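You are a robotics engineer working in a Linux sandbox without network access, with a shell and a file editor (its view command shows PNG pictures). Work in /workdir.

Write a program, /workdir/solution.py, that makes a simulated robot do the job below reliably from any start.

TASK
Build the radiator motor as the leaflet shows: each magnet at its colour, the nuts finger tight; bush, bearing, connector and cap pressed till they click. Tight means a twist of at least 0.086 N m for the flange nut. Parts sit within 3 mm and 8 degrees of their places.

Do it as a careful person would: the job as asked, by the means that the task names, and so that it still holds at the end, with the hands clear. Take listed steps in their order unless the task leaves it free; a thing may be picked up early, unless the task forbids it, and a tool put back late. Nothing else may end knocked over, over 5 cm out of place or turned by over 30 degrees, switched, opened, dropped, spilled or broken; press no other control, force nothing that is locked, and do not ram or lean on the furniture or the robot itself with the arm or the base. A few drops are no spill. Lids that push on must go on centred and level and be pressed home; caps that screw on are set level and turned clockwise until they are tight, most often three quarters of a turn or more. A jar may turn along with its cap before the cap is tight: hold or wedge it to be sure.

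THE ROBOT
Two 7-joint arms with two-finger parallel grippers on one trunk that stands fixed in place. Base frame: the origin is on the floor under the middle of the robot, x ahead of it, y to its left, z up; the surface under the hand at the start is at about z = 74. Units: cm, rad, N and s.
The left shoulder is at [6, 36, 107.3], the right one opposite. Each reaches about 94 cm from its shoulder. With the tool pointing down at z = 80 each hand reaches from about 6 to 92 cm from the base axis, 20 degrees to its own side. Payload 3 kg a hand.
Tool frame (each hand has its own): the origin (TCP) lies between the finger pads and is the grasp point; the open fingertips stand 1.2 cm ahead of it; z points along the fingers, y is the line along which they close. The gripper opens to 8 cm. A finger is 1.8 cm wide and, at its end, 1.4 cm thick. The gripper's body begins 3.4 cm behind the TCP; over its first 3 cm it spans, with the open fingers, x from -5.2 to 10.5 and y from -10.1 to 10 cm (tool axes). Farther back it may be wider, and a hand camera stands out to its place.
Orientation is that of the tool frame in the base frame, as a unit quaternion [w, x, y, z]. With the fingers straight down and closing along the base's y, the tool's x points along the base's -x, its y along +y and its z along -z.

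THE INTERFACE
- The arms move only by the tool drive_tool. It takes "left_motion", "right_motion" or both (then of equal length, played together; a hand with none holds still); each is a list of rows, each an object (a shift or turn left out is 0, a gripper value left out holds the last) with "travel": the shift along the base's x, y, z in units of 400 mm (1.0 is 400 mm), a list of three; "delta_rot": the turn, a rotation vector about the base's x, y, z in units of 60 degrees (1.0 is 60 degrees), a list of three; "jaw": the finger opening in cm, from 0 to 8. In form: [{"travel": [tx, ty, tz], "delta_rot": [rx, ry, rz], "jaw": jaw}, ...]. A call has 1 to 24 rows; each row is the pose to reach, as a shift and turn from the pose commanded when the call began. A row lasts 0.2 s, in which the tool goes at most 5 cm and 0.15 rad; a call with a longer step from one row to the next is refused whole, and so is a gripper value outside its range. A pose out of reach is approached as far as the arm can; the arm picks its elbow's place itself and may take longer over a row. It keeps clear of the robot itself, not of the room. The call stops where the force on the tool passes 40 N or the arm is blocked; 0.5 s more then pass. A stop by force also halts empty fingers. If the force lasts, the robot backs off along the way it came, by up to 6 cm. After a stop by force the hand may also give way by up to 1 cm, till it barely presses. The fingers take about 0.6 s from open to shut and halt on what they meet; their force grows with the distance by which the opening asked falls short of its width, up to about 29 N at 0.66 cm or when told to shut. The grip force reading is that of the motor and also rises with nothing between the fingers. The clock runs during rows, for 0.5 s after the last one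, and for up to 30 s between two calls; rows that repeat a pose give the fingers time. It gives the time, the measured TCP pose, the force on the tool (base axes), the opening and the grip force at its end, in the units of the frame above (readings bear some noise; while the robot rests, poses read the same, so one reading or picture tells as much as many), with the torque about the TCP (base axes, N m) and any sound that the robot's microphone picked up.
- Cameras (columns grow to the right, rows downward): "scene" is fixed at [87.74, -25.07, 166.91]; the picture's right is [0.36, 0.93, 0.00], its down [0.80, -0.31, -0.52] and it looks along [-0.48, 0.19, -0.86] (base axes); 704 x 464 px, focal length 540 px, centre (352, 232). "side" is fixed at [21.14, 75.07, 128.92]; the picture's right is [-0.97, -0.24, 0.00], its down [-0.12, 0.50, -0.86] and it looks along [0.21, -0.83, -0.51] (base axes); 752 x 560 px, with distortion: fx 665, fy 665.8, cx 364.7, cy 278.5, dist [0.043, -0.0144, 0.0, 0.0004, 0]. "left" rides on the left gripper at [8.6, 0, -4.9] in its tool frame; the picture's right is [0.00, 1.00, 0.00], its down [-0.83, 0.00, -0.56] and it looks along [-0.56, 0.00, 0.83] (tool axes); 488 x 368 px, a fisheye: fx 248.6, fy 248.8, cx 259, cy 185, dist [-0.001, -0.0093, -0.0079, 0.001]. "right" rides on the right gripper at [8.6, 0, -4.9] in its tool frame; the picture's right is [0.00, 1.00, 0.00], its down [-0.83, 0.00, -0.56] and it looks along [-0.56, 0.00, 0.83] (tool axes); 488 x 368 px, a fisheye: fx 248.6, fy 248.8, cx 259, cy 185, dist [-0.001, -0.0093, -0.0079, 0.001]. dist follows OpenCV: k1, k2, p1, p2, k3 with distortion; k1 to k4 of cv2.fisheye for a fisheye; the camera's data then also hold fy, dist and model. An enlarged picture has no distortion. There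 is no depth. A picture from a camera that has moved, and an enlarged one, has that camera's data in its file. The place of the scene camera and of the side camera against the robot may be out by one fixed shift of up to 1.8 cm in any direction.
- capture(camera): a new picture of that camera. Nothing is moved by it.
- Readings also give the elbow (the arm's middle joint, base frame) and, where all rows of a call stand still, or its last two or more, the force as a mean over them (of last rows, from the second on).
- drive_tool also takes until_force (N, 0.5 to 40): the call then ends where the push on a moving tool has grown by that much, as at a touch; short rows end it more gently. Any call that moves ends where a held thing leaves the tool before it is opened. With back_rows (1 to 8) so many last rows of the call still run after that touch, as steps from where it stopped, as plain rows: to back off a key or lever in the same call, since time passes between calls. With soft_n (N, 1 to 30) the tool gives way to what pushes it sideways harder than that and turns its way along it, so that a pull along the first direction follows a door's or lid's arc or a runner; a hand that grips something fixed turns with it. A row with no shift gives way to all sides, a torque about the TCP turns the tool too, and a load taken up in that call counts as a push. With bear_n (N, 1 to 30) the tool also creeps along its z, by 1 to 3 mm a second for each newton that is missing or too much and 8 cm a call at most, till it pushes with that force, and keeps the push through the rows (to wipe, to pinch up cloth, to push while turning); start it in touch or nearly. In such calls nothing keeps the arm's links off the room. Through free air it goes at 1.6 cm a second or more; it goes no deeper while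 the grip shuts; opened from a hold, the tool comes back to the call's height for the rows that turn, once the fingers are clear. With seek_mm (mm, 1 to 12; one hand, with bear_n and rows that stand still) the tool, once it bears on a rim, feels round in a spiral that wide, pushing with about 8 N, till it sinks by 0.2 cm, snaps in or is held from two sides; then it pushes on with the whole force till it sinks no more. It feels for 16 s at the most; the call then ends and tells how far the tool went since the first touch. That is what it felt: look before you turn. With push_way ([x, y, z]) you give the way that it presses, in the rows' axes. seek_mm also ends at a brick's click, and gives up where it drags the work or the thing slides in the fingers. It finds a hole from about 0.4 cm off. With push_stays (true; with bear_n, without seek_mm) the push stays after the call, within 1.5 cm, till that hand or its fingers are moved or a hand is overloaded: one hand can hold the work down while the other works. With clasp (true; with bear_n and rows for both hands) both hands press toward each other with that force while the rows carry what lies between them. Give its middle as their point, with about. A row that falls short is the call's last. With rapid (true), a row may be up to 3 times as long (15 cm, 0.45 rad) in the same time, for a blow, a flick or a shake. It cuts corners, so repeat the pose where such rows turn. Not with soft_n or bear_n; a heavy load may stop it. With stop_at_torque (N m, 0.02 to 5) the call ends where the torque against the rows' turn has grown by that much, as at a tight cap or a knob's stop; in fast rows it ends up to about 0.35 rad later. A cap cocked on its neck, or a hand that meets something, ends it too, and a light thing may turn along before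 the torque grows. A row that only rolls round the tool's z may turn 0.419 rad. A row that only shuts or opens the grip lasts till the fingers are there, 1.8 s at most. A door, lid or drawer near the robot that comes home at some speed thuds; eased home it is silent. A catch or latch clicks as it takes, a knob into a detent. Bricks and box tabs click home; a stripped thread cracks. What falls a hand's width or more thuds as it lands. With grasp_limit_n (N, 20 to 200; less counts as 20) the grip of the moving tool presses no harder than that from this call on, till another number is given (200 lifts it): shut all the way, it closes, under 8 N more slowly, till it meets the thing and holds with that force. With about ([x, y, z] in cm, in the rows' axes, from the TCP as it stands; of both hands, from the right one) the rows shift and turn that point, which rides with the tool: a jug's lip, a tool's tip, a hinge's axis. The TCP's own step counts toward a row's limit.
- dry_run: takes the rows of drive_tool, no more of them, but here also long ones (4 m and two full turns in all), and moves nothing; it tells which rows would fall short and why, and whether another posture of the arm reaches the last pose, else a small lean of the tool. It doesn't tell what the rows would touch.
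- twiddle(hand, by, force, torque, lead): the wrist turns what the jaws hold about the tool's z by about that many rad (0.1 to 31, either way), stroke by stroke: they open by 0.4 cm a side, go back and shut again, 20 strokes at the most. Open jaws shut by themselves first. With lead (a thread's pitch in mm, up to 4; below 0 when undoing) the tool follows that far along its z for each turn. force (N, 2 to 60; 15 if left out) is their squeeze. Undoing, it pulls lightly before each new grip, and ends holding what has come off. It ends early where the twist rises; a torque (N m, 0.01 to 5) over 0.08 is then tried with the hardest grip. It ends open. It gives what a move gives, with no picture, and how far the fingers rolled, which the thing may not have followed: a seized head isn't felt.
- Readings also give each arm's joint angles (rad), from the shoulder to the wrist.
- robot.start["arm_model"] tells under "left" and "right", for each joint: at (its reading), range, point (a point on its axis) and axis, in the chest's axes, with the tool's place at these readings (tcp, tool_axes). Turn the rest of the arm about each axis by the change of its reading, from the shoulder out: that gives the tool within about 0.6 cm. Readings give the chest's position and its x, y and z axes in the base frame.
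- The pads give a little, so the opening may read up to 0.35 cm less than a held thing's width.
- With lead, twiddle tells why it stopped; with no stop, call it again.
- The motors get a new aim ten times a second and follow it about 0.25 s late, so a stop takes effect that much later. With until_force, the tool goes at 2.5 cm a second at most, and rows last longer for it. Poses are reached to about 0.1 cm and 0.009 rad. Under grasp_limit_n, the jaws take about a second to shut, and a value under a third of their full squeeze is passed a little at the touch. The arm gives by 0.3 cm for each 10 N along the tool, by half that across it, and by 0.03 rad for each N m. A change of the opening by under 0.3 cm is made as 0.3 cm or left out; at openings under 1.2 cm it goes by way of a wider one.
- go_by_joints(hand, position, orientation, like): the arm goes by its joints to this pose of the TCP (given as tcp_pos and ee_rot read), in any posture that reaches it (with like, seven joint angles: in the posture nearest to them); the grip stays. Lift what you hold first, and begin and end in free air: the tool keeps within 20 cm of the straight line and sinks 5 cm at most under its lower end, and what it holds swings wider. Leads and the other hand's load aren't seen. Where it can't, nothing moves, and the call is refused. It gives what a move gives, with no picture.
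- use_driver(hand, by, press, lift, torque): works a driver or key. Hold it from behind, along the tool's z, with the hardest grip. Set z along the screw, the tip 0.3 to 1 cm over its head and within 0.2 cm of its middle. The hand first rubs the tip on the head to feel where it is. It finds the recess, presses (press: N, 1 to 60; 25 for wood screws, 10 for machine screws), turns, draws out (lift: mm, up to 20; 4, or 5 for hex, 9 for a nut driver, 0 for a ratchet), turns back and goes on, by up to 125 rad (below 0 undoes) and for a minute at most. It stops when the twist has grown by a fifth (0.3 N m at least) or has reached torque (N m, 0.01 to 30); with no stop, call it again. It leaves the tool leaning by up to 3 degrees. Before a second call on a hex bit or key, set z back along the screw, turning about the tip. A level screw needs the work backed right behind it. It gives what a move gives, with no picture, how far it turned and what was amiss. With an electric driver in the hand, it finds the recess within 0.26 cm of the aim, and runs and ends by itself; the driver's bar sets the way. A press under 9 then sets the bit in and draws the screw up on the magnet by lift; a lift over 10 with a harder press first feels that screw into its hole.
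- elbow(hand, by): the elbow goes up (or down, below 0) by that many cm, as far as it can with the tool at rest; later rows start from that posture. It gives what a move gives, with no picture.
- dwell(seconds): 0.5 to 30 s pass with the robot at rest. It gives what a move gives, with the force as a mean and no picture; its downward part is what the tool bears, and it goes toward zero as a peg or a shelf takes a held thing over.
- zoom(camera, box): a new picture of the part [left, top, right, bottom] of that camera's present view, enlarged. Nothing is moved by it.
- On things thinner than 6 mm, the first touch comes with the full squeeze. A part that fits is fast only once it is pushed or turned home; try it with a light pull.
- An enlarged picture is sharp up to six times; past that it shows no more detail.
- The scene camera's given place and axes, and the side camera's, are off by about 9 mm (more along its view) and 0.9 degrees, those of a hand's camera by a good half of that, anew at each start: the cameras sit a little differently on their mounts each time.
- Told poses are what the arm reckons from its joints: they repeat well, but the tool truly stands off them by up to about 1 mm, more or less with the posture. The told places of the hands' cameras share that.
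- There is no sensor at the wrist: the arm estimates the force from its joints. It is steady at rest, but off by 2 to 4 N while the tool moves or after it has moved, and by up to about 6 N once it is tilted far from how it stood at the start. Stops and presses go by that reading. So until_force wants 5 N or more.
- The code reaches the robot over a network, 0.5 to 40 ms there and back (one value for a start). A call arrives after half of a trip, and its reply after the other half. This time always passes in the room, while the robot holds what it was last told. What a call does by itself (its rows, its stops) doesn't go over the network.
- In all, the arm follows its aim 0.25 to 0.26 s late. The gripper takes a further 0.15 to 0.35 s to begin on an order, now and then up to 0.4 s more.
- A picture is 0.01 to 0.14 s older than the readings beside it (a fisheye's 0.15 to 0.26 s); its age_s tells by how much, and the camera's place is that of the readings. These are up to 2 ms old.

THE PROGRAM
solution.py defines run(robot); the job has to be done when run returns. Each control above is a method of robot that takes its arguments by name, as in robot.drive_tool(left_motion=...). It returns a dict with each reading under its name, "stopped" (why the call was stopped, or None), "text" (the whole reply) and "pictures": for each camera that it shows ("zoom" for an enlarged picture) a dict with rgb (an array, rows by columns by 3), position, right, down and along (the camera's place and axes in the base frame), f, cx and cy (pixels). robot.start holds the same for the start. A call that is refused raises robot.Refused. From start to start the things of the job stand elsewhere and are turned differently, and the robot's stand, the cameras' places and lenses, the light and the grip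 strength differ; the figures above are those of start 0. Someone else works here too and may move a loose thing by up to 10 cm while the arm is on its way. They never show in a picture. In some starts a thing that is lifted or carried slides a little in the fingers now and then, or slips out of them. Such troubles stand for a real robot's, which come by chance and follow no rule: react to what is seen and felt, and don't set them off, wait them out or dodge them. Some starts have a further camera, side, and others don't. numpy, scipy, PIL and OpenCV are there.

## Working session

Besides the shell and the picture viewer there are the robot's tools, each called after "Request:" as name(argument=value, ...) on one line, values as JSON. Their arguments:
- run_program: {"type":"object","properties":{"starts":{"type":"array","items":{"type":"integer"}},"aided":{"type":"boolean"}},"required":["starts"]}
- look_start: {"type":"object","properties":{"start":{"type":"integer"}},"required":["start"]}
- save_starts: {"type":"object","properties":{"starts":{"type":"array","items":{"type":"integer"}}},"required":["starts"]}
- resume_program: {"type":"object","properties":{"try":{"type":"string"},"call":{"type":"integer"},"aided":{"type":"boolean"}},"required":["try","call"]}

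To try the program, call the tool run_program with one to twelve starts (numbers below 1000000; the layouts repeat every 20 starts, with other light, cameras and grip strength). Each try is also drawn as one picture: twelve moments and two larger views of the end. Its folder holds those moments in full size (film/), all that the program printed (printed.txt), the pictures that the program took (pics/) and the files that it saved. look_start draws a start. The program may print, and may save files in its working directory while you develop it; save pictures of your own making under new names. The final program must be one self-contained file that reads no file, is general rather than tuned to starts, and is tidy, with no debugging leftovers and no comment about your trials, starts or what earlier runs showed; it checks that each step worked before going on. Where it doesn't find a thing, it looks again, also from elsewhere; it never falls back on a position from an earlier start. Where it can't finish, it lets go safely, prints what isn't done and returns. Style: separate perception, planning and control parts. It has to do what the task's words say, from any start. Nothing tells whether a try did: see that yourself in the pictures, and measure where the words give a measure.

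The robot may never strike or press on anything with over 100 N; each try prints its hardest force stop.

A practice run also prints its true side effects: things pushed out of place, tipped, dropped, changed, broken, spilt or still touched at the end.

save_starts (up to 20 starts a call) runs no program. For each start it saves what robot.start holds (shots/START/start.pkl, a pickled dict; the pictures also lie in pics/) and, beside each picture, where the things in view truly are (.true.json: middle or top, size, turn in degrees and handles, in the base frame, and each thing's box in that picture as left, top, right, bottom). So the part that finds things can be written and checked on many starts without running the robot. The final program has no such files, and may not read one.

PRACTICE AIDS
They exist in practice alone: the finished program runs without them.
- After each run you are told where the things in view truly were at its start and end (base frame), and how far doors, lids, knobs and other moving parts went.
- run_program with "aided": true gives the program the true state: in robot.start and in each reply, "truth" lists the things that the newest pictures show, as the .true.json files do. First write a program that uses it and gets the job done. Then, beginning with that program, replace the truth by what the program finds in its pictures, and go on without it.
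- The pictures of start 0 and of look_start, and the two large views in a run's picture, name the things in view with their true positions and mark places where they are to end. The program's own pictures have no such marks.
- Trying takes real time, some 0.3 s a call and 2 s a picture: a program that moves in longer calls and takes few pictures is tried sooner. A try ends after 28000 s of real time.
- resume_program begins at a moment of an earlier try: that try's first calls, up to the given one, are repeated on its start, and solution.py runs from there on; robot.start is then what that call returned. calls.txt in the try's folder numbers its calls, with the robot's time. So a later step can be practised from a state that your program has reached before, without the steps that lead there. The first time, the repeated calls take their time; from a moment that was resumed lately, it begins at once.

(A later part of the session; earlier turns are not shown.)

```bash
cd /workdir && cat src/h_job.py
```

```text
# =============================================================================
# Control: both arms over the bench
# =============================================================================

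class Crew:
    """The two arms, of which one works over the bench while the other waits at its side."""

    def __init__(self, robot):
        self.link = Link(robot)
        self.arms = [Arm(self.link, side) for side in ("left", "right")]
        self.bench = self.busy = None

    @property
    def cruise(self):
        return self.bench.housing[2, 3] + CRUISE

    def space(self, arm, without=None):
        return Space(self.bench.bodies(without), arm.sign)

    def arms_for(self, point):
        """The arms that may work at a point, the handier first."""
        arms = [arm for arm in self.arms if arm.sign * point[1] > -16]
        return sorted(arms, key=lambda arm: -arm.sign * point[1] - 6 * (arm is self.busy))

    def park(self, arm):
        self.steer(arm, pose((40, 38 * arm.sign, 104), attitude(0)), WIDE_OPEN)

    def travel(self, arm, target, jaw=None, hang=0.0):
        """Sends the other arm aside and takes this one to a target; a held part hangs that far below the fingers."""
        if self.busy not in (None, arm):
            self.park(self.busy)
        self.busy = arm
        self.steer(arm, target, jaw, hang)

    def steer(self, arm, target, jaw=None, hang=0.0):
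        if self.bench is None:
            waypoints = [shifted(arm.tool, max(106 - arm.tool[2, 3], 0) * Z), target]
        else:
            waypoints = route(arm.tool, target, max(arm.opening, jaw or 0), self.space(arm), self.cruise + hang)
        if waypoints is None:
            raise Trouble(f"there is no free way for the {arm.side} hand")
        if arm.error(waypoints[0])[0] > 1:
            arm.move(waypoints.pop(0))
        arm.raise_elbow()
        arm.move(*waypoints, jaw=jaw)


class Scout:
    """Goes and looks: at the bench, at loose parts and at the motor."""

    # Middles, in the housing's frame, of the patches in which the bench is searched.
    PATCHES = ((-12, 8), (14, 8), (14, 36), (-12, 36), (-12, -18), (17, -18), (17, -45), (-12, -45))

    def __init__(self, crew):
        self.crew = crew
        self.red_marks = None
        self.puzzles = []  # places of things that stood out but were not recognised

    @property
    def bench(self):
        return self.crew.bench

    def survey(self):
        """Finds the housing and the leaflet, calibrates both cameras and lists the loose parts."""
        crew = self.crew
        left, right = crew.arms
        crew.park(right)
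        crew.park(left)
        (left_pose, left_views), (right_pose, right_views) = map(self.calibrate, crew.arms)
        left.bias = (right_pose - left_pose)[:3, 3]
        for view in left_views:
            view.tool = shifted(view.tool, left.bias)
            view.set_mount(left.mount)
        housing = pose(right_pose[:3, 3], turn(heading(left_pose[:3, 0] + right_pose[:3, 0]) * Z))
        crew.bench = Bench(housing, find_leaflet([left_views[0], right_views[0]], housing).pose)
        self.red_marks = red_marks(left_views[1:] + right_views[1:], housing)
        note("bench", show(housing), show(crew.bench.leaflet), left.bias, self.red_marks)
        self.sweep(self.PATCHES[4:] + self.PATCHES[:4], 33)

    def overview(self, arm):
        """A wide view of the bench and the housing's rough pose in it."""
        for x, y, height in ((50, 0, 41), (46, 10, 38), (46, -10, 38), (42, 0, 45)):
            point = vec(x, y, TABLE_HEIGHT + MAT_HEIGHT)
            self.crew.travel(arm, viewpoint(point, height, 0, 26 * DEG, CAMERA_LEAN - 26 * DEG))
            view = arm.look(point, 30)
            housing = find_housing(view, point[2])
            if housing is not None:
                return view, housing
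        raise Trouble("the housing was not found")

    def calibrate(self, arm):
        """Sets the arm's camera mount; returns the housing's pose as that arm reckons it, and the views."""
        overview, housing = self.overview(arm)
        if self.bench is None:
            self.crew.bench = Bench(housing, find_leaflet([overview], housing).pose)
        for offset in (0, 15, -15):
            middle, views = apply(housing, 3 * Z), []
            for yaw, lean, distance in ((0, 34, 26), (-45, 5, 22), (45, -5, 22), (135, 5, 22)):
                self.crew.travel(arm, viewpoint(middle, distance, arm.sign * (offset - yaw) * DEG, lean * DEG))
                views.append(arm.look(middle, 8.5))
            arm.mount, housing, match = calibrate(views, housing)
            note("calibrated", arm.side, show(housing), round(match, 2))
            if match > 0.45:
                overview.set_mount(arm.mount)
                return housing, [overview] + views
        raise Trouble(f"the {arm.side} camera could not be calibrated")

    def go_over(self, arm, point, distance, yaw=None, without=None):
        """Takes the camera to where it looks down on a point."""
        yaw = heading(point - SHOULDERS[arm.sign]) - arm.sign * 0.3 if yaw is None else yaw
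        tools = lookouts(point, distance, yaw, self.crew.space(arm, without), self.crew.cruise - 1.5)
        for tool in itertools.islice(tools, 6):
            if arm.reaches(tool):
                return self.crew.travel(arm, tool, WIDE_OPEN)
        raise Trouble(f"the {arm.side} camera cannot get a view")

    def explore(self, arm, point, half, name=None):
        """Brings the list of things round a point up to date; returns the new ones.

        With a name, it looks no further than the close neighbours once such a part is found.
        """
        bench, tried = self.bench, []
        scan = Scan(arm.look(point, half), bench)
        for thing in scan.missing(bench.loose):
            note("gone", thing.name, thing.middle)
            bench.loose.remove(thing)
        found = scan.recognise(scan.zone(point, 1.3 * half), LOOKS[:2])
        bench.loose += found
        while len(tried) < 16:
            within = 6 if any(thing.name == name for thing in found) else 1.5 * half
            blobs = ranked((-flat_distance(place, point), place, reach) for place, reach in scan.blobs()
                           if all(flat_distance(place, other) > 1 for other in tried))
            if not blobs or -blobs[0][0] > within:
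                break
            _, place, reach = blobs[0]
            tried.append(place)
            close = Scan(arm.look(place, np.clip(reach + 1.8, 3.3, 10)), bench)
            close.hide([(thing.shape, thing.pose) for thing in bench.loose], 0.3)
            things = close.recognise(close.zone(place, reach + 0.7))
            scan.hide([(thing.shape, thing.pose) for thing in things], 0.4)
            found += things
            bench.loose += things
            self.puzzles = [other for other in self.puzzles if flat_distance(other, place) > 2]
            if not things:
                note("puzzle", place, round(reach, 1))
                self.puzzles.append(place)
        note("found", *[f"{t.name} {t.middle.round(1)} t{t.tilt / DEG:.0f} {t.score:.2f};" for t in found])
        return found

    def sweep(self, patches, distance, name=None, yaw=None):
        """Explores patches of the bench, till a part of that name is known."""
        for x, y in patches:
            point = apply(self.bench.housing, (x, y, 0))
            arm = self.crew.arms_for(point)[0]
            try:
                self.go_over(arm, point, distance, yaw)
                self.explore(arm, point, 0.53 * distance)
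            except Trouble as trouble:
                print(f"A patch of the bench was left out: {trouble}.")
            if any(thing.name == name for thing in self.bench.loose):
                return

    def find(self, name):
        """The known parts of a name; if there is none, the bench is searched again, from other places too."""
        grid = [(x, y) for y in range(-50, 50, 16) for x in (-15, 1, 21) if x < 10 or abs(y) > 15]
        for patches, distance, yaw in (([], 0, None), (self.PATCHES, 31, 0.5), ([], 0, -0.5), (grid, 21, None)):
            parts = [thing for thing in self.bench.loose if thing.name == name]
            if not parts:
                note("searching", name, len(self.puzzles))
                puzzles = [self.bench.local(place)[:2] for place in self.puzzles[::-1][:12]]
                self.sweep(patches or puzzles, distance or 20, name, yaw)
                parts = [thing for thing in self.bench.loose if thing.name == name]
            if parts:
                return parts
        raise Trouble(f"no {name} was found")

    def inspect(self, arm, thing, yaw):
        """Looks for a thing afresh from close above; returns it as it lies now, or None if it is not there."""
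        try:
            self.go_over(arm, thing.middle, 20 + 1.3 * max(thing.shape.radius - 3, 0), yaw, thing)
        finally:
            self.bench.loose.remove(thing)
        found = self.explore(arm, thing.middle, 13, thing.name)
        near = ranked((5 - flat_distance(other.middle, thing.middle), other) for other in found if other.name == thing.name)
        if not near or near[0][0] < 0:
            return None
        thing = near[0][1]
        if thing.name not in LOOKS[-1][1]:
            thing.views = [arm.look(thing.middle, thing.shape.radius + 1.5)]
            others = self.bench.near(thing.middle, 10, thing)
            thing.pose = locate(thing.views, thing.kind, thing.middle, 0.7, self.bench, others, thing.pose).pose
        note("top", thing.name, show(thing.pose), round(thing.tilt / DEG))
        return thing

    def confirm(self, arm, thing):
        """Refines a thing's pose with a slanting view from the waiting hand; returns whether it held."""
        views = thing.views[:1] + [arm.look(thing.middle, thing.shape.radius + 1)]
        others = self.bench.near(thing.middle, 10, thing)
        if self.bench.on_motor(thing):
            found = fit_perched(views, thing.kind, thing.pose, others)
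        else:
            found = locate(views, thing.kind, thing.middle, 0.5, self.bench, others, thing.pose)
        change = inverse(thing.pose) @ found.pose
        note("two", thing.name, show(found.pose), show(change), round(found.match, 2))
        if found.match < 0.3:
            raise Trouble(f"the {thing.name} is not where it was")
        thing.pose = found.pose
        return np.linalg.norm(change[:3, 3]) < 0.8 and np.linalg.norm(turn_of(change[:3, :3])) < 12 * DEG

    def see_held(self, hold):
        """Updates the pose of a part in the hand."""
        arm, shape = hold.arm, hold.thing.shape
        middle = apply(hold.pose, shape.middle)
        view = arm.look(middle, shape.radius + 0.8)
        found = fit_held(view, shape, hold.inside, self.bench.near(middle, 8))
        inside = inverse(view.tool) @ found.pose
        note("held", (inside - hold.inside)[:3, 3], show(inside @ inverse(hold.inside))[3:], round(found.match, 2))
        if found.match < 0.25:
            raise Trouble(f"the {hold.thing.name} is not seen in the hand")
        hold.inside = inside

    def see_motor(self, arm, shape, T):
        """A view of the motor, which a part at T may hide, and the housing's pose in it."""
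        view = arm.look(apply(self.bench.housing, 4 * Z), 8.5)
        found = fit_motor(view, self.bench, [(shape, T)])
        note("motor", show(inverse(self.bench.housing) @ found.pose), round(found.match, 2))
        return view, found.pose if found.match > 0.25 else self.bench.housing

    def check(self, arm, name, seat):
        """Whether a part that was let go sits in its seat; if not, it is listed as loose again."""
        bench, thing = self.bench, Thing(name, self.bench.housing @ seat)
        view, housing = self.see_motor(arm, thing.shape, thing.pose)
        others = [(bench.motor(), housing)]
        found = fit_seated(view, thing.kind, housing @ seat, others)
        note("CHECK", name, show(inverse(housing @ seat) @ found.pose), round(found.match, 2))
        if not sits(found, housing @ seat):
            self.go_over(arm, thing.middle, 20, wrist_angles(arm.tool, arm.sign)[0] + np.pi / 2)
            thing.views = [arm.look(thing.middle, thing.shape.radius + 2), view]
            found = fit_perched(thing.views, thing.kind, found.pose, others)
            note("CHECK2", name, show(inverse(housing @ seat) @ found.pose), round(found.match, 2))
        if sits(found, housing @ seat):
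            return True
        if found.match > 0.3:
            thing.pose = found.pose
            bench.loose.append(thing)
        return False


# =============================================================================
# Control: handling parts
# =============================================================================

class Hold:
    """A part in a hand, with its pose in the tool frame."""

    def __init__(self, arm, thing, grip):
        self.arm, self.thing, self.width = arm, thing, grip.width
        self.inside = inverse(arm.tool) @ thing.pose

    @property
    def pose(self):
        return self.arm.tool @ self.inside

    @property
    def grip(self):
        return Grip(inverse(self.inside), self.width)

    @property
    def hang(self):
        """How far the part reaches beyond the fingertips."""
        return max(apply(self.inside, self.thing.shape.points)[:, 2].max() - TIP, 0)

    @property
    def intact(self):
        return max(self.width - 0.45, 0.15) < self.arm.opening < self.width + 0.25

    def tool_for(self, T):
        return T @ inverse(self.inside)


class Handler:
    """Takes parts, sets them upright where needed, and lets them go."""

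    def __init__(self, crew, scout):
        self.crew, self.scout = crew, scout
        self.hold = None

    @property
    def bench(self):
        return self.crew.bench

    def fetch(self, name, seats):
        """Takes a part of that name with a grip in which it can go to one of the seats."""
        thing, failures = None, 0
        for _ in range(24):
            if thing is None:
                arm, thing = self.single_out(self.scout.find(name), seats)
                if thing is None:
                    continue
            try:
                grip, set_down = self.plan(arm, thing, seats)
                if self.approach(arm, thing, grip):
                    self.take(arm, thing, grip)
                    if set_down is None:
                        return self.hold
                    self.put_down(set_down)
                    thing = None
            except Trouble as trouble:
                print(f"The {name} has to be taken again: {trouble}.")
                self.recover()
                thing, failures = None, failures + 1
                if failures > 6:
                    break
        raise Trouble(f"the {name} could not be taken")

    def single_out(self, things, seats):
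        """The arm and the part to go for, seen afresh; the part is None if it has gone from its place."""
        middle = self.bench.housing[:3, 3]
        options = []
        for thing in things:
            for rank, arm in enumerate(self.crew.arms_for(thing.middle)):
                grips = Planner(self.bench, thing, arm.sign).direct_grips(seats)
                yaw = wrist_angles(thing.pose @ grips[0][1].tool, arm.sign)[0] if grips else None
                options.append((100 * bool(grips) - 15 * rank - flat_distance(thing.middle, middle), arm, thing, yaw))
        _, arm, thing, yaw = ranked(options)[0]
        if self.bench.on_motor(thing):
            return self.crew.busy, thing
        return arm, self.scout.inspect(arm, thing, yaw)

    def plan(self, arm, thing, seats):
        """A grip, and the tool's pose for setting the part down first if it cannot go straight to its seat."""
        planner = Planner(self.bench, thing, arm.sign)
        for _, grip in planner.direct_grips(seats)[:4]:
            if arm.reaches(thing.pose @ grip.tool):
                return grip, None
        for merit, grip, lean, height in planner.tipping_grips()[:12]:
            if arm.reaches(thing.pose @ grip.tool):
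                for tool in itertools.islice(planner.set_downs(grip, lean, height), 8):
                    if arm.reaches(thing.pose @ grip.tool, tool):
                        note("stand up", round(merit, 2), round(grip.width, 2), wrist_angles(thing.pose @ grip.tool, arm.sign) / DEG, tool[:3, 3], wrist_angles(tool, arm.sign) / DEG)
                        return grip, tool
        raise Trouble("there is no room for the fingers")

    def approach(self, arm, thing, grip):
        """Brings the hand just short of a grip; returns whether the part proves to lie as the grip assumes."""
        waiting, wide = thing.pose @ grip.tool @ pose(-3.5 * Z), max(grip.opened, min(2 * thing.shape.radius, 4))
        self.crew.travel(arm, waiting, wide if self.crew.space(arm).room(waiting, wide) > 0.3 else grip.opened)
        return self.scout.confirm(arm, thing)

    def take(self, arm, thing, grip):
        tool = thing.pose @ grip.tool
        clear = min(TIP - apply(inverse(grip.tool), thing.shape.points)[:, 2].min() + 0.4, 3)
        arm.move(tool @ pose(-clear * Z), jaw=grip.opened)
        arm.settle(tool @ pose(-clear * Z), 0.06, 2)
        if not arm.creep((tool - arm.tool)[:3, 3], 2.0):
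            note("blocked", (inverse(tool) @ arm.tool)[:3, 3], arm.force)
            arm.move(tool @ pose(-3.5 * Z))
            raise Trouble("the fingers met something on their way down")
        arm.settle(tool, 0.05, 2)
        note("at grasp", (inverse(tool) @ arm.tool)[:3, 3], arm.force, wrist_angles(tool, arm.sign) / DEG)
        hold = Hold(arm, thing, grip)
        arm.grip(max(grip.width - 1.0, 0))
        note("shut", arm.opening, arm.read("grasp_force"), arm.force)
        if not hold.intact:
            arm.grip(grip.opened)
            arm.move(tool @ pose(-3.5 * Z))
            raise Trouble("the fingers did not close on it as planned")
        self.bench.loose.remove(thing)
        self.hold = hold

    def let_go(self, back):
        """Takes the load off the hand, opens it and draws it back along the fingers."""
        hold, self.hold = self.hold, None
        hold.arm.relieve()
        hold.arm.grip(hold.grip.opened)
        hold.arm.move(hold.arm.tool @ pose(-back * Z))

    def put_down(self, tool):
        hold = self.hold
        arm, thing = hold.arm, hold.thing
        self.crew.travel(arm, shifted(tool, 1.5 * Z), hang=hold.hang)
        arm.creep((tool - arm.tool)[:3, 3], 1.2, 7)
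        note("put down", (arm.tool - tool)[:3, 3], arm.force)
        thing.pose = hold.pose
        self.bench.loose.append(thing)
        self.let_go(3.5)

    def recover(self):
        """Frees the hand after a mishap: a part still held is set down, one that fell is looked for below."""
        hold = self.hold
        if hold is None:
            return
        arm, thing = hold.arm, hold.thing
        if hold.intact:
            planner = Planner(self.bench, thing, arm.sign)
            merit, *release = planner.release(hold.inside, release_leans(hold.width))
            for tool in itertools.islice(planner.set_downs(hold.grip, *release), 8) if merit is not None else ():
                if arm.reaches(tool):
                    return self.put_down(tool)
        self.hold = None
        thing.pose = pose((*hold.pose[:2, 3], self.bench.housing[2, 3]))
        self.bench.loose.append(thing)


# =============================================================================
# Control: building the motor
# =============================================================================

class Builder:
    """Works through the leaflet."""

    # Offsets along the tool's x and y to try in turn; the camera judges a held part less well along x.
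    PROBES = ((0, 0), (0, 0), (0.12, 0), (-0.12, 0), (0, 0.12), (0, -0.12), (0.24, 0), (-0.24, 0))
    TWISTS = (0.13, 0.15)  # N m, to run a nut down and to make sure of it
    THREAD_PITCH = 0.1

    def __init__(self, robot):
        self.crew = Crew(robot)
        self.scout = Scout(self.crew)
        self.handler = Handler(self.crew, self.scout)
        self.steps = leaflet_steps(QUARTERS[:2])

    @property
    def bench(self):
        return self.crew.bench

    def build(self):
        self.scout.survey()
        self.steps = leaflet_steps(self.scout.red_marks)
        for name, seats in self.steps:
            while seats:
                self.add(name, seats)
                print(f"Fitted: {name}.")

    def left_over(self):
        return [f"{len(seats)} x {name}" for name, seats in self.steps if seats]

    def withdraw(self):
        """Sets down what is still held and takes the hands clear."""
        try:
            self.handler.recover()
            if self.crew.busy:
                self.crew.park(self.crew.busy)
        except Trouble as trouble:
            print(f"The hand could not be taken all the way back: {trouble}.")

    def add(self, name, seats):
        """Builds a part into one of the seats, and strikes that seat from the list."""
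        for _ in range(6):
            hold = self.handler.fetch(name, seats)
            try:
                seat, index = self.offer(hold, seats)
                self.fasten(hold, seat)
                if self.scout.check(hold.arm, name, seat):
                    self.bench.built.append(Thing(name, seat))
                    del seats[index]
                    return
                print(f"The {name} does not sit right yet.")
            except Trouble as trouble:
                print(f"The {name} did not go in: {trouble}.")
                self.handler.recover()
        raise Trouble(f"the {name} would not go in")

    def offer(self, hold, seats):
        """Carries the held part to the motor; returns its seat and that seat's index."""
        seatings = Planner(self.bench, hold.thing, hold.arm.sign).seatings(seats, hold.grip)
        if not seatings:
            raise Trouble("the hand has no room at the seat")
        _, seat, index = seatings[0]
        above = shifted(self.bench.housing @ seat, (WAYS[hold.thing.kind].entry + 1.2) * Z)
        self.crew.travel(hold.arm, hold.tool_for(above), hang=hold.hang)
        return seat, index

    def fasten(self, hold, seat):
        """Lowers the held part into its seat, makes it fast there and leaves the hand above it."""
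        arm, kind, link = hold.arm, hold.thing.kind, self.crew.link
        snaps = link.snaps
        seated = self.engage(hold, seat)
        if kind in SNAP_FITS:
            for force in (12, 21, 28):
                arm.press(force)
                note("press", force, (hold.pose - seated)[:3, 3], arm.force, link.snaps - snaps)
                if link.snaps > snaps:
                    break
        if kind == "nut":
            self.tighten(hold, seated)
        else:
            self.handler.let_go(4.5)
        if kind in SNAP_FITS and link.snaps == snaps:
            self.push_home(arm, hold.thing, seated, snaps)

    def engage(self, hold, seat):
        """Lowers the held part till it has entered its seat; returns the seat's pose as this arm sees it."""
        arm, way = hold.arm, WAYS[hold.thing.kind]
        for k, (x, y) in enumerate(self.PROBES):
            if k < 2 or not hold.intact:
                self.scout.see_held(hold)
                seated = self.scout.see_motor(arm, hold.thing.shape, hold.pose)[1] @ seat
            tool = hold.tool_for(seated)
            if Planner(self.bench, hold.thing, arm.sign).merit(shifted(tool, way.release * Z), hold.width) is None:
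                raise Trouble("it has slid too far in the fingers")
            tool = tool @ pose((x, y, 0))
            arm.settle(shifted(tool, (way.entry + 0.25) * Z))
            arm.creep(((tool - arm.tool)[2, 3] + way.release - 0.08) * Z, 1.0 if way.entry > 2 else 0.6)
            height = (arm.tool - tool)[2, 3]
            note("down", k, (arm.tool - tool)[:3, 3], arm.force, arm.opening)
            if height < way.engaged:
                return seated
            arm.move(shifted(tool, (way.entry + 0.6) * Z))
        raise Trouble("it stays on the edge of its seat")

    def push_home(self, arm, thing, seated, snaps):
        """Presses on a part with the fingertips till it clicks."""
        tool = pose(apply(seated, (thing.shape.points[:, 2].max() + TIP) * Z), attitude(wrist_angles(arm.tool, arm.sign)[0]))
        arm.move(shifted(tool, 3 * Z), jaw=1.3 if thing.kind == "bearing" else 0)
        arm.move(shifted(tool, 1.3 * Z))
        arm.creep(-1.4 * Z, 0.8)
        arm.press(20)
        arm.press(30)
        if self.crew.link.snaps == snaps:
            arm.creep(-0.25 * Z, 0.5, 12)
        note("pushed", (arm.tool - tool)[:3, 3], arm.force, self.crew.link.snaps - snaps)
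        arm.relieve()
        arm.move(shifted(tool, 4 * Z))
        arm.grip(5)

    def tighten(self, hold, seated):
        """Runs the nut down its stud with the fingers, till the twist rises."""
        arm = hold.arm
        height = (hold.pose - seated)[2, 3]
        self.handler.hold = None
        arm.relieve()
        arm.grip(hold.grip.opened)
        grip_height = GRIPS["nut"][0].tool[2, 3]
        for twist, by, calls in zip(self.TWISTS, (25, 2), (5, 1)):
            for _ in range(calls):
                arm.settle(pose(apply(seated, (grip_height + max(height, 0.1)) * Z), attitude(wrist_angles(arm.tool, arm.sign)[0])))
                reply = self.crew.link.call("twiddle", hand=arm.side, by=by, force=15, torque=twist, lead=10 * self.THREAD_PITCH)
                height -= self.THREAD_PITCH * reply["fingers rolled"] / (2 * np.pi)
                note("twiddle", twist, round(height, 2), (arm.tool - seated)[:3, 3], extra(reply))
                if reply["stopped"]:
                    break
        arm.move(shifted(arm.tool, 4.5 * Z))


def run(robot):
    builder = Builder(robot)
    try:
        builder.build()
    except Trouble as trouble:
        print(f"Stopped, as {trouble}. Not fitted: {', '.join(builder.left_over())}.")
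    builder.withdraw()
```

```bash
cd /workdir && cat src/e_find.py
```

```text
# =============================================================================
# Perception: the housing, the cameras' mounts and the leaflet
# =============================================================================

def pixel_grid(view, step):
    columns, rows = (np.arange(0, size - step + 1, step) + (step - 1) / 2 for size in view.size)
    return np.stack(np.meshgrid(columns, rows), -1)


def find_housing(view, level):
    """The housing's rough pose in an overview: the dark round thing whose edges fit best."""
    shape, grey = SHAPES["housing"], cv2.resize(view.rgb.mean(2), None, fx=0.5, fy=0.5, interpolation=cv2.INTER_AREA)
    places = view.on_level(pixel_grid(view, 2), level + 2)
    size = int(4 * view.scale(places[len(places) // 2, len(places) // 2]))
    darkness = 1 - cv2.blur(grey, (size, size)) / cv2.blur(grey, (int(2.5 * size),) * 2)
    darkness[(np.abs(places[..., 0] - 50) > 14) | (np.abs(places[..., 1]) > 22)] = 0
    fits = []
    for _, cell in peaks(darkness, size, 0.1)[:3]:
        guesses = [pose((*places[cell][:2], level), turn(a * DEG * Z)) for a in range(-12, 13, 3)]
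        fits.append(best_fit([view], shape, guesses, 2.5, grain=0.1, shift=(1, 1, 0), twist=(0, 0, 0.05), slack=0.25))
    found = max(fits, key=lambda found: found.match, default=None)
    return found.pose if found and found.match > 0.35 else None


def peaks(values, spacing, least):
    """(value, cell) of the local maxima above least, highest first."""
    tops = (values == ndimage.maximum_filter(values, max(int(spacing), 3))) & (values > least)
    labels, count = ndimage.label(tops, np.ones((3, 3)))
    return ranked((values[cell], cell) for cell in ndimage.maximum_position(values, labels, range(1, count + 1)))


def calibrate(views, rough):
    """The camera's true mount, the housing's pose and the worst match, from views of it from several sides."""
    shape = SHAPES["housing"]
    marks = np.array([p + z * Z for p in STUDS for z in (0, STUD_TOP)])
    seen = []
    for view in views:
        sight = unit(rough[:3, 3] - view.eye)
        guesses = [shifted(rough @ spin(a * DEG), d * sight) for a in (-2.5, 0, 2.5) for d in np.arange(-2.8, 2.9, 0.7)]
        found = best_fit([view], shape, guesses, 2.5, twist=(0.02, 0.02, 0.05), slack=0.25)
        if found.match > 0.45:
            seen.append((view, view.project(apply(found.pose, marks))))
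    spread = np.r_[1, 1, 1, 0.02, 0.02, 0.02, 3, 3, 3, 0.003, 0.003, 0.1]

    def mounted(x):
        return nudged(MOUNT, x[:6])

    def place(x, k=None):
        return nudged(rough, x[6:12] if k is None else x[6:12] + x[12 + 6 * k:18 + 6 * k])

    def misfit(x):
        gaps = [view.pixels(apply(inverse(view.tool @ mounted(x)) @ place(x), marks)) - pixels
                for view, pixels in seen]
        return np.r_[np.ravel(gaps), x / spread]

    x = least_squares(misfit, np.zeros(12), loss="soft_l1", x_scale=spread).x
    play = np.tile([0.04] * 3 + [0.0012] * 3, len(views))
    x = align(views, shape, place, np.r_[x, 0 * play], np.r_[spread, play], 0.1, mounted=mounted)
    for view in views:
        view.set_mount(mounted(x))
    return mounted(x), place(x), min(edge_match(edge_hits(view, shape, place(x, k))) for k, view in enumerate(views))


def red_marks(views, housing):
    """The angles of the two marks on the housing's rim that are red, not blue."""
    def warmth(angle):
        spots = apply(housing, [4.96 * bearing(angle + d) + RIM * Z for d in np.linspace(-0.18, 0.18, 7)])
        colours = np.concatenate([view.colours(spots) for view in views]) + 8
        return np.log(colours[:, 0] / colours[:, 2]).mean()

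    return sorted(QUARTERS, key=warmth)[2:]


def find_leaflet(views, housing):
    guesses = [housing @ pose((17, 0, -MAT_HEIGHT / 2), turn(a * DEG * Z)) for a in np.arange(-15, 16, 1.5)]
    return best_fit(views, LEAFLET, guesses, 7, grain=0.2, tries=5, shift=(1, 1, 0), twist=(0, 0, 0.05), slack=0.5,
                    play=0.1)


# =============================================================================
# Perception: loose parts
# =============================================================================

# A tint is (log of red over blue, log of green over their mean); light and shade change it little.
MAT_TINT, TABLE_TINT, TINT_NOISE = vec(0.26, 0.042), vec(0.465, 0.062), vec(0.04, 0.013)


# Large, middling and small parts: the score from which one counts as seen, and for each part its colours,
# of which the first leads to it, and the least area (cm2) that this one covers.
LOOKS = (
    (0.28, {"armature": (("copper", "grey"), 9), "plate": (("beige",), 9), "shield": (("brass", "grey"), 14)}),
    (0.35, {"red magnet": (("red",), 1.6), "blue magnet": (("blue",), 1.4), "connector": (("yellow",), 1.0),
            "cap": (("grey",), 2.6), "stand": (("wood",), 3.5)}),
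    (0.38, {"bearing": (("red", "grey"), 0.2), "bush": (("brass", "grey"), 0.4), "brush": (("grey", "copper"), 0.4),
            "nut": (("grey",), 0.2), "spacer": (("grey",), 0.2)}),
)
COLOURS = {name: colours for _, looks in LOOKS for name, (colours, _) in looks.items()}
ON_SIDE, ON_END, OVER = turn(np.pi / 2 * X), turn(np.pi / 2 * Y), turn(np.pi * X)
LEVEL = np.eye(3)
# The ways in which a part can rest: its attitude, the turn after which it looks the same, and the step to try.
RESTS = {
    "bush": [(LEVEL, 1, 1), (ON_SIDE, 180, 15)],
    "spacer": [(LEVEL, 1, 1), (ON_SIDE, 180, 15)],
    "bearing": [(LEVEL, 1, 1), (ON_SIDE, 180, 15)],
    "stand": [(LEVEL, 1, 1)],
    "cap": [(LEVEL, 1, 1), (OVER, 1, 1), (ON_SIDE, 360, 15)],
    "nut": [(LEVEL, 60, 15), (OVER, 60, 15), (turn(100 * DEG * X), 360, 15)],
    "brush": [(LEVEL, 180, 12), (OVER, 180, 12), (ON_SIDE, 360, 12), (ON_END, 360, 15)],
    "connector": [(ON_END, 360, 12), (ON_SIDE, 360, 12), (LEVEL, 180, 12), (OVER, 180, 12)],
    "magnet": [(LEVEL, 360, 8), (ON_END, 180, 9), (ON_END.T, 180, 9)],
    "armature": [(LEVEL, 1, 1), (turn(22 * DEG * X), 360, 20)],
    "plate": [(LEVEL, 360, 5)],
    "shield": [(LEVEL, 360, 4)],
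}


def landed(shape, T, bench, eye):
    """T moved along the line of sight until the shape rests on the mat or the table."""
    for _ in range(2):
        points = apply(T, shape.points)
        sight = apply(T, shape.middle) - eye
        on_mat = bench.mat_depth(points) > 0.08
        T = shifted(T, sight / sight[2] * (bench.housing[2, 3] - MAT_HEIGHT * ~on_mat - points[:, 2]).max())
    return T


def resting_poses(kind, spot, bench, eye):
    """Lists of poses at a spot, one list for each way of resting, with how far their tilt is in doubt."""
    shape = SHAPES[kind]
    depth = bench.mat_depth(spot)
    outward = -unit([bench.mat_depth(spot + e) - bench.mat_depth(spot - e) for e in (0.1 * X, 0.1 * Y, 0 * Z)])
    on_edge = -shape.radius - 0.4 < depth < 0.9
    slopes = [(0,)] + ([(4, 8) if shape.radius > 4 else (13, 26, 39, 50)] if on_edge else [])
    for (R, period, step), tilts in itertools.product(RESTS[kind], slopes):
        attitudes = [turn(tilt * DEG * np.cross(Z, outward)) @ turn(a * DEG * Z) @ R
                     for tilt in tilts for a in range(0, period, step)]
        poses = [landed(shape, pose(spot - A @ shape.middle, A), bench, eye) for A in attitudes]
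        yield poses, 0.15 if tilts[0] else 0.06 if np.abs(R[2]).max() < 0.999 or R is not LEVEL else 0.0


def dot_evidence(view, T):
    """What a view says for or against a brush's copper dot being where pose T has it."""
    spots = apply(T, [(0, 0, 1.1), (0.6, 0, 1.04), (-0.6, 0, 1.04)])
    if unit(view.eye - spots[0]) @ T[:3, 2] < 0.3:
        return 0
    colours = view.colours(spots) + 8
    warmth = np.log(colours[:, 0] / colours[:, 2])
    return 60 * np.clip((warmth[0] - warmth[1:].max() - 0.25) / 0.2, -1, 1)


def locate(views, kind, spot, reach, bench, others=(), known=None):
    """The fit of a part near a spot that the views give most evidence for.

    The first view leads the search; a pose already known is kept unless another is clearly better.
    """
    shape, view = SHAPES[kind], views[0]
    grain = max(0.05, 0.015 * shape.radius)
    for _ in range(2):
        starts = ranked((score, T, doubt) for poses, doubt in resting_poses(kind, spot, bench, view.eye)
                        for score, T in search(view, shape, poses, reach, others, grain)[:6 if shape.radius > 6 else 2])
        spot, before = apply(starts[0][1], shape.middle) if starts else spot, spot
        if flat_distance(spot, before) * shape.radius < 0.15 * np.linalg.norm(spot - view.eye):
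            break  # near enough to the first spot for the perspective to have been right
    starts = [(0, landed(shape, T, bench, view.eye), doubt) for score, T, doubt in starts[:8] if score > 0.6 * starts[0][0]]
    if known is not None:
        starts.append((0.1, known, 0.0 if known[2, 2] > 0.99995 else 0.1))
    fits = []
    for favour, T, doubt in starts:
        found = fit(views, shape, T, (1, 1, 0.05 + doubt), (doubt, doubt, 0.3), 3 * grain, others)
        dots = sum(dot_evidence(v, found.pose) for v in views) if kind == "brush" else 0
        fits.append((found.evidence + abs(found.evidence) * (favour - 0.5 * doubt) + dots, found))
    return ranked(fits)[0][1] if fits else None


def blurred(image, sigma):
    """A wide Gaussian blur, done on a smaller copy."""
    factor = min(1.0, 2 / sigma)
    small = cv2.resize(image, None, fx=factor, fy=factor, interpolation=cv2.INTER_AREA)
    small = cv2.GaussianBlur(small, (0, 0), sigma * factor, borderType=cv2.BORDER_CONSTANT)
    return cv2.resize(small, image.shape[1::-1])


def disc(radius):
    return cv2.getStructuringElement(cv2.MORPH_ELLIPSE, (2 * int(round(radius)) + 1,) * 2)


def grown(mask, radius):
    """The mask made wider by so many cells, or narrower if that is negative."""
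    return (cv2.dilate if radius > 0 else cv2.erode)(mask.astype(np.uint8), disc(abs(radius))) > 0


class Scan:
    """A view, at half its resolution, split into bare ground and what stands out from it."""

    def __init__(self, view, bench):
        self.view, self.bench = view, bench
        self.rays = view.ray(pixel_grid(view, 2))
        drop = np.minimum(self.rays[..., 2:], -0.05)
        top, self.places = (view.eye + self.rays * (bench.housing[2, 3] - d - view.eye[2]) / drop for d in (0, MAT_HEIGHT))
        self.scale = view.scale(top[len(top) // 2, len(top) // 2]) / 2
        self.spread = (self.scale * (top - view.eye) @ view.camera[:3, 2] * 2 / view.f) ** 2
        x, y, _ = np.moveaxis(bench.local(self.places), -1, 0)
        self.open = (x > TABLE_FRONT + 0.3) & (x < 45) & (y > TABLE_RIGHT + 0.6) & (y < 70) & (self.rays[..., 2] < -0.3)
        self.hide(bench.fixtures()[:-1] + [(fingers(view.opening), view.tool), (PALM, view.tool)], 0.35)
        small = cv2.resize(view.rgb, self.open.shape[::-1], interpolation=cv2.INTER_AREA)
        red, green, blue = np.moveaxis(np.log(cv2.GaussianBlur(small, (0, 0), max(0.6, 0.03 * self.scale)) + 8), -1, 0)
        self.tint = np.stack([red - blue, green - (red + blue) / 2], -1)
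        oddness = self.balance(np.maximum(bench.mat_depth(top), bench.mat_depth(self.places)))
        self.odd = grown(grown(oddness > 3, -0.09 * self.scale), 0.09 * self.scale)
        warm, green = np.moveaxis(self.tint, -1, 0)
        x, y, _ = np.moveaxis(bench.local(top), -1, 0)
        label = (x > LABEL_X[0] - 0.25) & (x < LABEL_X[1] + 0.25) & (np.abs(y) < LABEL_HALF + 0.3)
        paper = label & (warm > 0.06) & (warm < 0.3)
        self.open &= ~grown(grown(paper, 0.25 * self.scale), -0.2 * self.scale)
        gold = green - 0.1 * warm - 0.017
        self.colours = {
            "grey": (warm < 0.2) & (warm > -0.4) & (np.abs(green) < 0.1) & (oddness > 2), "blue": warm < -0.35,
            "red": (green < -0.1) & (warm > 0.25), "copper": (warm > 0.6) & (np.abs(green + 0.03) < 0.12),
            "beige": (gold > 0.017) & (oddness > 2), "brass": gold > 0.045, "yellow": gold > 0.15,
            "wood": (warm > 0.36) & (np.abs(gold) < 0.035) & (oddness > 2.5)}

    def balance(self, mat_depth):
        """Takes the light's colour out of the tints; returns how unlike the ground each cell is."""
        step = TABLE_TINT - MAT_TINT
        for sigma, tolerance in ((50, 3), (50, 2), (4, 2), (2.5, 1.5), (0, 0)):
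            share = np.clip((self.tint - MAT_TINT)[..., 0] / step[0], mat_depth < -0.3, mat_depth < 0.4)
            rest = self.tint - MAT_TINT - share[..., None] * step
            oddness = np.linalg.norm(rest / TINT_NOISE, axis=-1)
            if sigma:
                weight = self.open * np.exp(-0.5 * (oddness / tolerance) ** 2)
                sums = blurred(np.dstack([weight, weight[..., None] * rest]), min(sigma * self.scale, 200))
                self.tint = self.tint - sums[..., 1:] / (sums[..., :1] + 0.02)
        return oddness

    def silhouette(self, shape, T):
        mask = np.zeros(self.rays.shape[:2], bool)
        middle = apply(T, shape.middle) - self.view.eye
        distance = np.linalg.norm(middle)
        near = self.rays @ middle > np.sqrt(max(distance ** 2 - shape.radius ** 2, 0))
        if near.any():
            back = inverse(T)
            far = self.view.eye + (distance + shape.radius) * self.rays[near]
            mask[near] = shape.hides(apply(back, far), apply(back, self.view.eye))
        return mask

    def hide(self, bodies, margin):
        for shape, T in bodies:
            mask = self.silhouette(shape, T)
            if mask.any():
                self.open &= ~ndimage.binary_fill_holes(grown(mask, margin * self.scale))

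    def cover(self, thing):
        """The share of a thing that is in plain view, and how well its colours fill that and nothing around it."""
        inside = self.silhouette(thing.shape, thing.pose)
        coloured = np.any([self.colours[colour] for colour in COLOURS[thing.name]], axis=0) & self.open
        around = grown(inside, 0.45 * self.scale) & ~grown(inside, 0.2 * self.scale)
        shown = (inside & self.open).sum()
        framed = self.view.within(self.view.project(apply(thing.pose, thing.shape.points))).mean()
        return (framed ** 6 * shown / (inside.sum() + 1),
                (inside & coloured).sum() / (shown + 2 * (around & coloured).sum() + 1))

    def rate(self, name, found):
        """The thing at a fitted pose, scored by its edges and colours."""
        thing = Thing(name, found.pose, views=[self.view])
        share, fill = self.cover(thing)
        thing.score = found.match * fill * min(share / 0.45, 1)
        return thing

    def seeds(self, name, least, zone):
        """Places within the zone where there is enough of a part's leading colour."""
        shape = SHAPES[name.split()[-1]]
        sigma = 0.7 * shape.radius
        cells = self.colours[COLOURS[name][0]] & self.open
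        area = blurred(cells * self.spread, sigma * self.scale) * 2 * np.pi * sigma ** 2
        for _, cell in peaks(area, 2 * sigma * self.scale, least):
            if zone[cell]:
                height = self.bench.level(self.places[cell]) + shape.middle[2]
                yield self.view.eye + self.rays[cell] * (height - self.view.eye[2]) / self.rays[cell][2]

    def missing(self, things):
        """Those of the known things that are gone; the others are taken out of the picture."""
        gone = []
        for thing in sorted(things, key=lambda thing: np.linalg.norm(thing.middle - self.view.eye)):
            share, fill = self.cover(thing)
            if share > 0.5 and fill < 0.25:
                gone.append(thing)
            else:
                self.hide([(thing.shape, thing.pose)], 0.4)
        return gone

    def recognise(self, zone, sizes=LOOKS):
        """The parts that lie in a zone of the picture."""
        things = []
        for sure, looks in sizes:
            tried, rivals = collections.defaultdict(list), []
            while True:
                others = [(thing.shape, thing.pose) for thing in things] + [(SHAPES["housing"], self.bench.housing)]
                for name, (_, least) in looks.items():
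                    kind = name.split()[-1]
                    reach = 0.5 + 0.35 * SHAPES[kind].radius
                    for spot in itertools.islice(self.seeds(name, least, zone), 5):
                        if all(flat_distance(spot, other) > reach / 2 for other in tried[name]):
                            tried[name].append(spot)
                            found = locate([self.view], kind, spot, reach, self.bench, others)
                            rivals += [(name, found)] if found else []
                rated = ranked((self.rate(*rival).score, rival) for rival in rivals)
                note_rivals([self.rate(*rival) for rival in rivals])
                rivals = [rival for score, rival in rated if score > sure / 2]
                if not rated or rated[0][0] < sure:
                    break
                things.append(self.rate(*rivals.pop(0)))
                self.hide([(things[-1].shape, things[-1].pose)], 0.25)
        return things

    def blobs(self):
        """(place, reach) of the patches that nothing known accounts for, largest first."""
        odd = grown(self.odd & self.open, 0.5 * self.scale)
        labels, count = ndimage.label(odd)
        found = []
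        for k in range(1, count + 1):
            cells = (labels == k) & self.odd & self.open
            if cells.sum() > 0.45 * self.scale ** 2:
                places = self.view.on_level(2 * np.argwhere(cells)[:, ::-1] + 0.5, self.bench.housing[2, 3])
                middle = (places.min(0) + places.max(0)) / 2
                found.append((cells.sum(), middle, np.linalg.norm(places - middle, axis=1).max()))
        return [blob[1:] for blob in ranked(found)]

    def zone(self, place, reach):
        """The cells that see the mat's level within reach of a place."""
        drop = (place[2] - self.view.eye[2]) / np.minimum(self.rays[..., 2:], -0.05)
        return np.linalg.norm(self.view.eye + self.rays * drop - place, axis=-1) < reach


# =============================================================================
# Perception: parts in the hand and in the motor
# =============================================================================

def fit_held(view, shape, inside, others):
    """The fit of a held part, whose pose in the tool frame was inside and may have slid."""
    def from_guess(guess):
        return fit([view], shape, view.tool @ guess, (0.08, 0.1, 0.06), (0.03, 0.05, 0.03), 0.12, others,
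                   view.tool[:3, :3], 0.01)

    found = from_guess(inside)
    if found.match < 0.42 or np.linalg.norm((inverse(view.tool) @ found.pose - inside)[:3, 3]) > 0.2:
        slides = [pose((0, 0, z)) @ spin(a * DEG, Y) @ inside for z in np.arange(-0.3, 1.0, 0.15) for a in (-14, 0, 14)]
        found = max([found] + [from_guess(guess) for guess in slides], key=lambda other: other.evidence)
    return found


def fit_motor(view, bench, others):
    return fit([view], bench.motor(), bench.housing, (0.15, 0.15, 0.1), (0.005, 0.005, 0.01), 0.12, others, play=0.005)


def fit_seated(view, kind, seat, others):
    """The fit of a part that was let go at a seat, and may have stayed above it."""
    angles = np.arange(0, 60, 15) * DEG if kind == "nut" else [0]
    fits = [fit([view], SHAPES[kind], shifted(seat @ spin(a), z * Z), (0.08, 0.08, 0.15), (0.04, 0.04, 0.1), 0.12,
                others, play=0.005) for z in (0, 0.3, 0.6, 0.95) for a in angles]
    return max(fits, key=lambda found: found.match)


def fit_perched(views, kind, T, others):
    """The fit of a part that lies on the motor in any way near pose T."""
    shape, tilt = SHAPES[kind], 0.5 / SHAPES[kind].radius
    guesses = [nudged(T, np.r_[0, 0, z, tilt * axis]) for z in (0, 0.5) for axis in (0 * X, X, -X, Y, -Y)]
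    starts = [guess for _, guess in search(views[0], shape, guesses, 1.2, others)[:4]] + [T]
    return max((fit(views, shape, start, (0.3, 0.3, 0.3), (0.15, 0.15, 0.15), 0.2, others) for start in starts),
               key=lambda found: found.evidence)


def sits(found, seat):
    """Whether a fit shows a part in its seat."""
    offset = inverse(seat) @ found.pose
    return found.match > 0.3 and np.abs(offset[:3, 3]).max() < 0.27 and offset[2, 2] > np.cos(7 * DEG)
```

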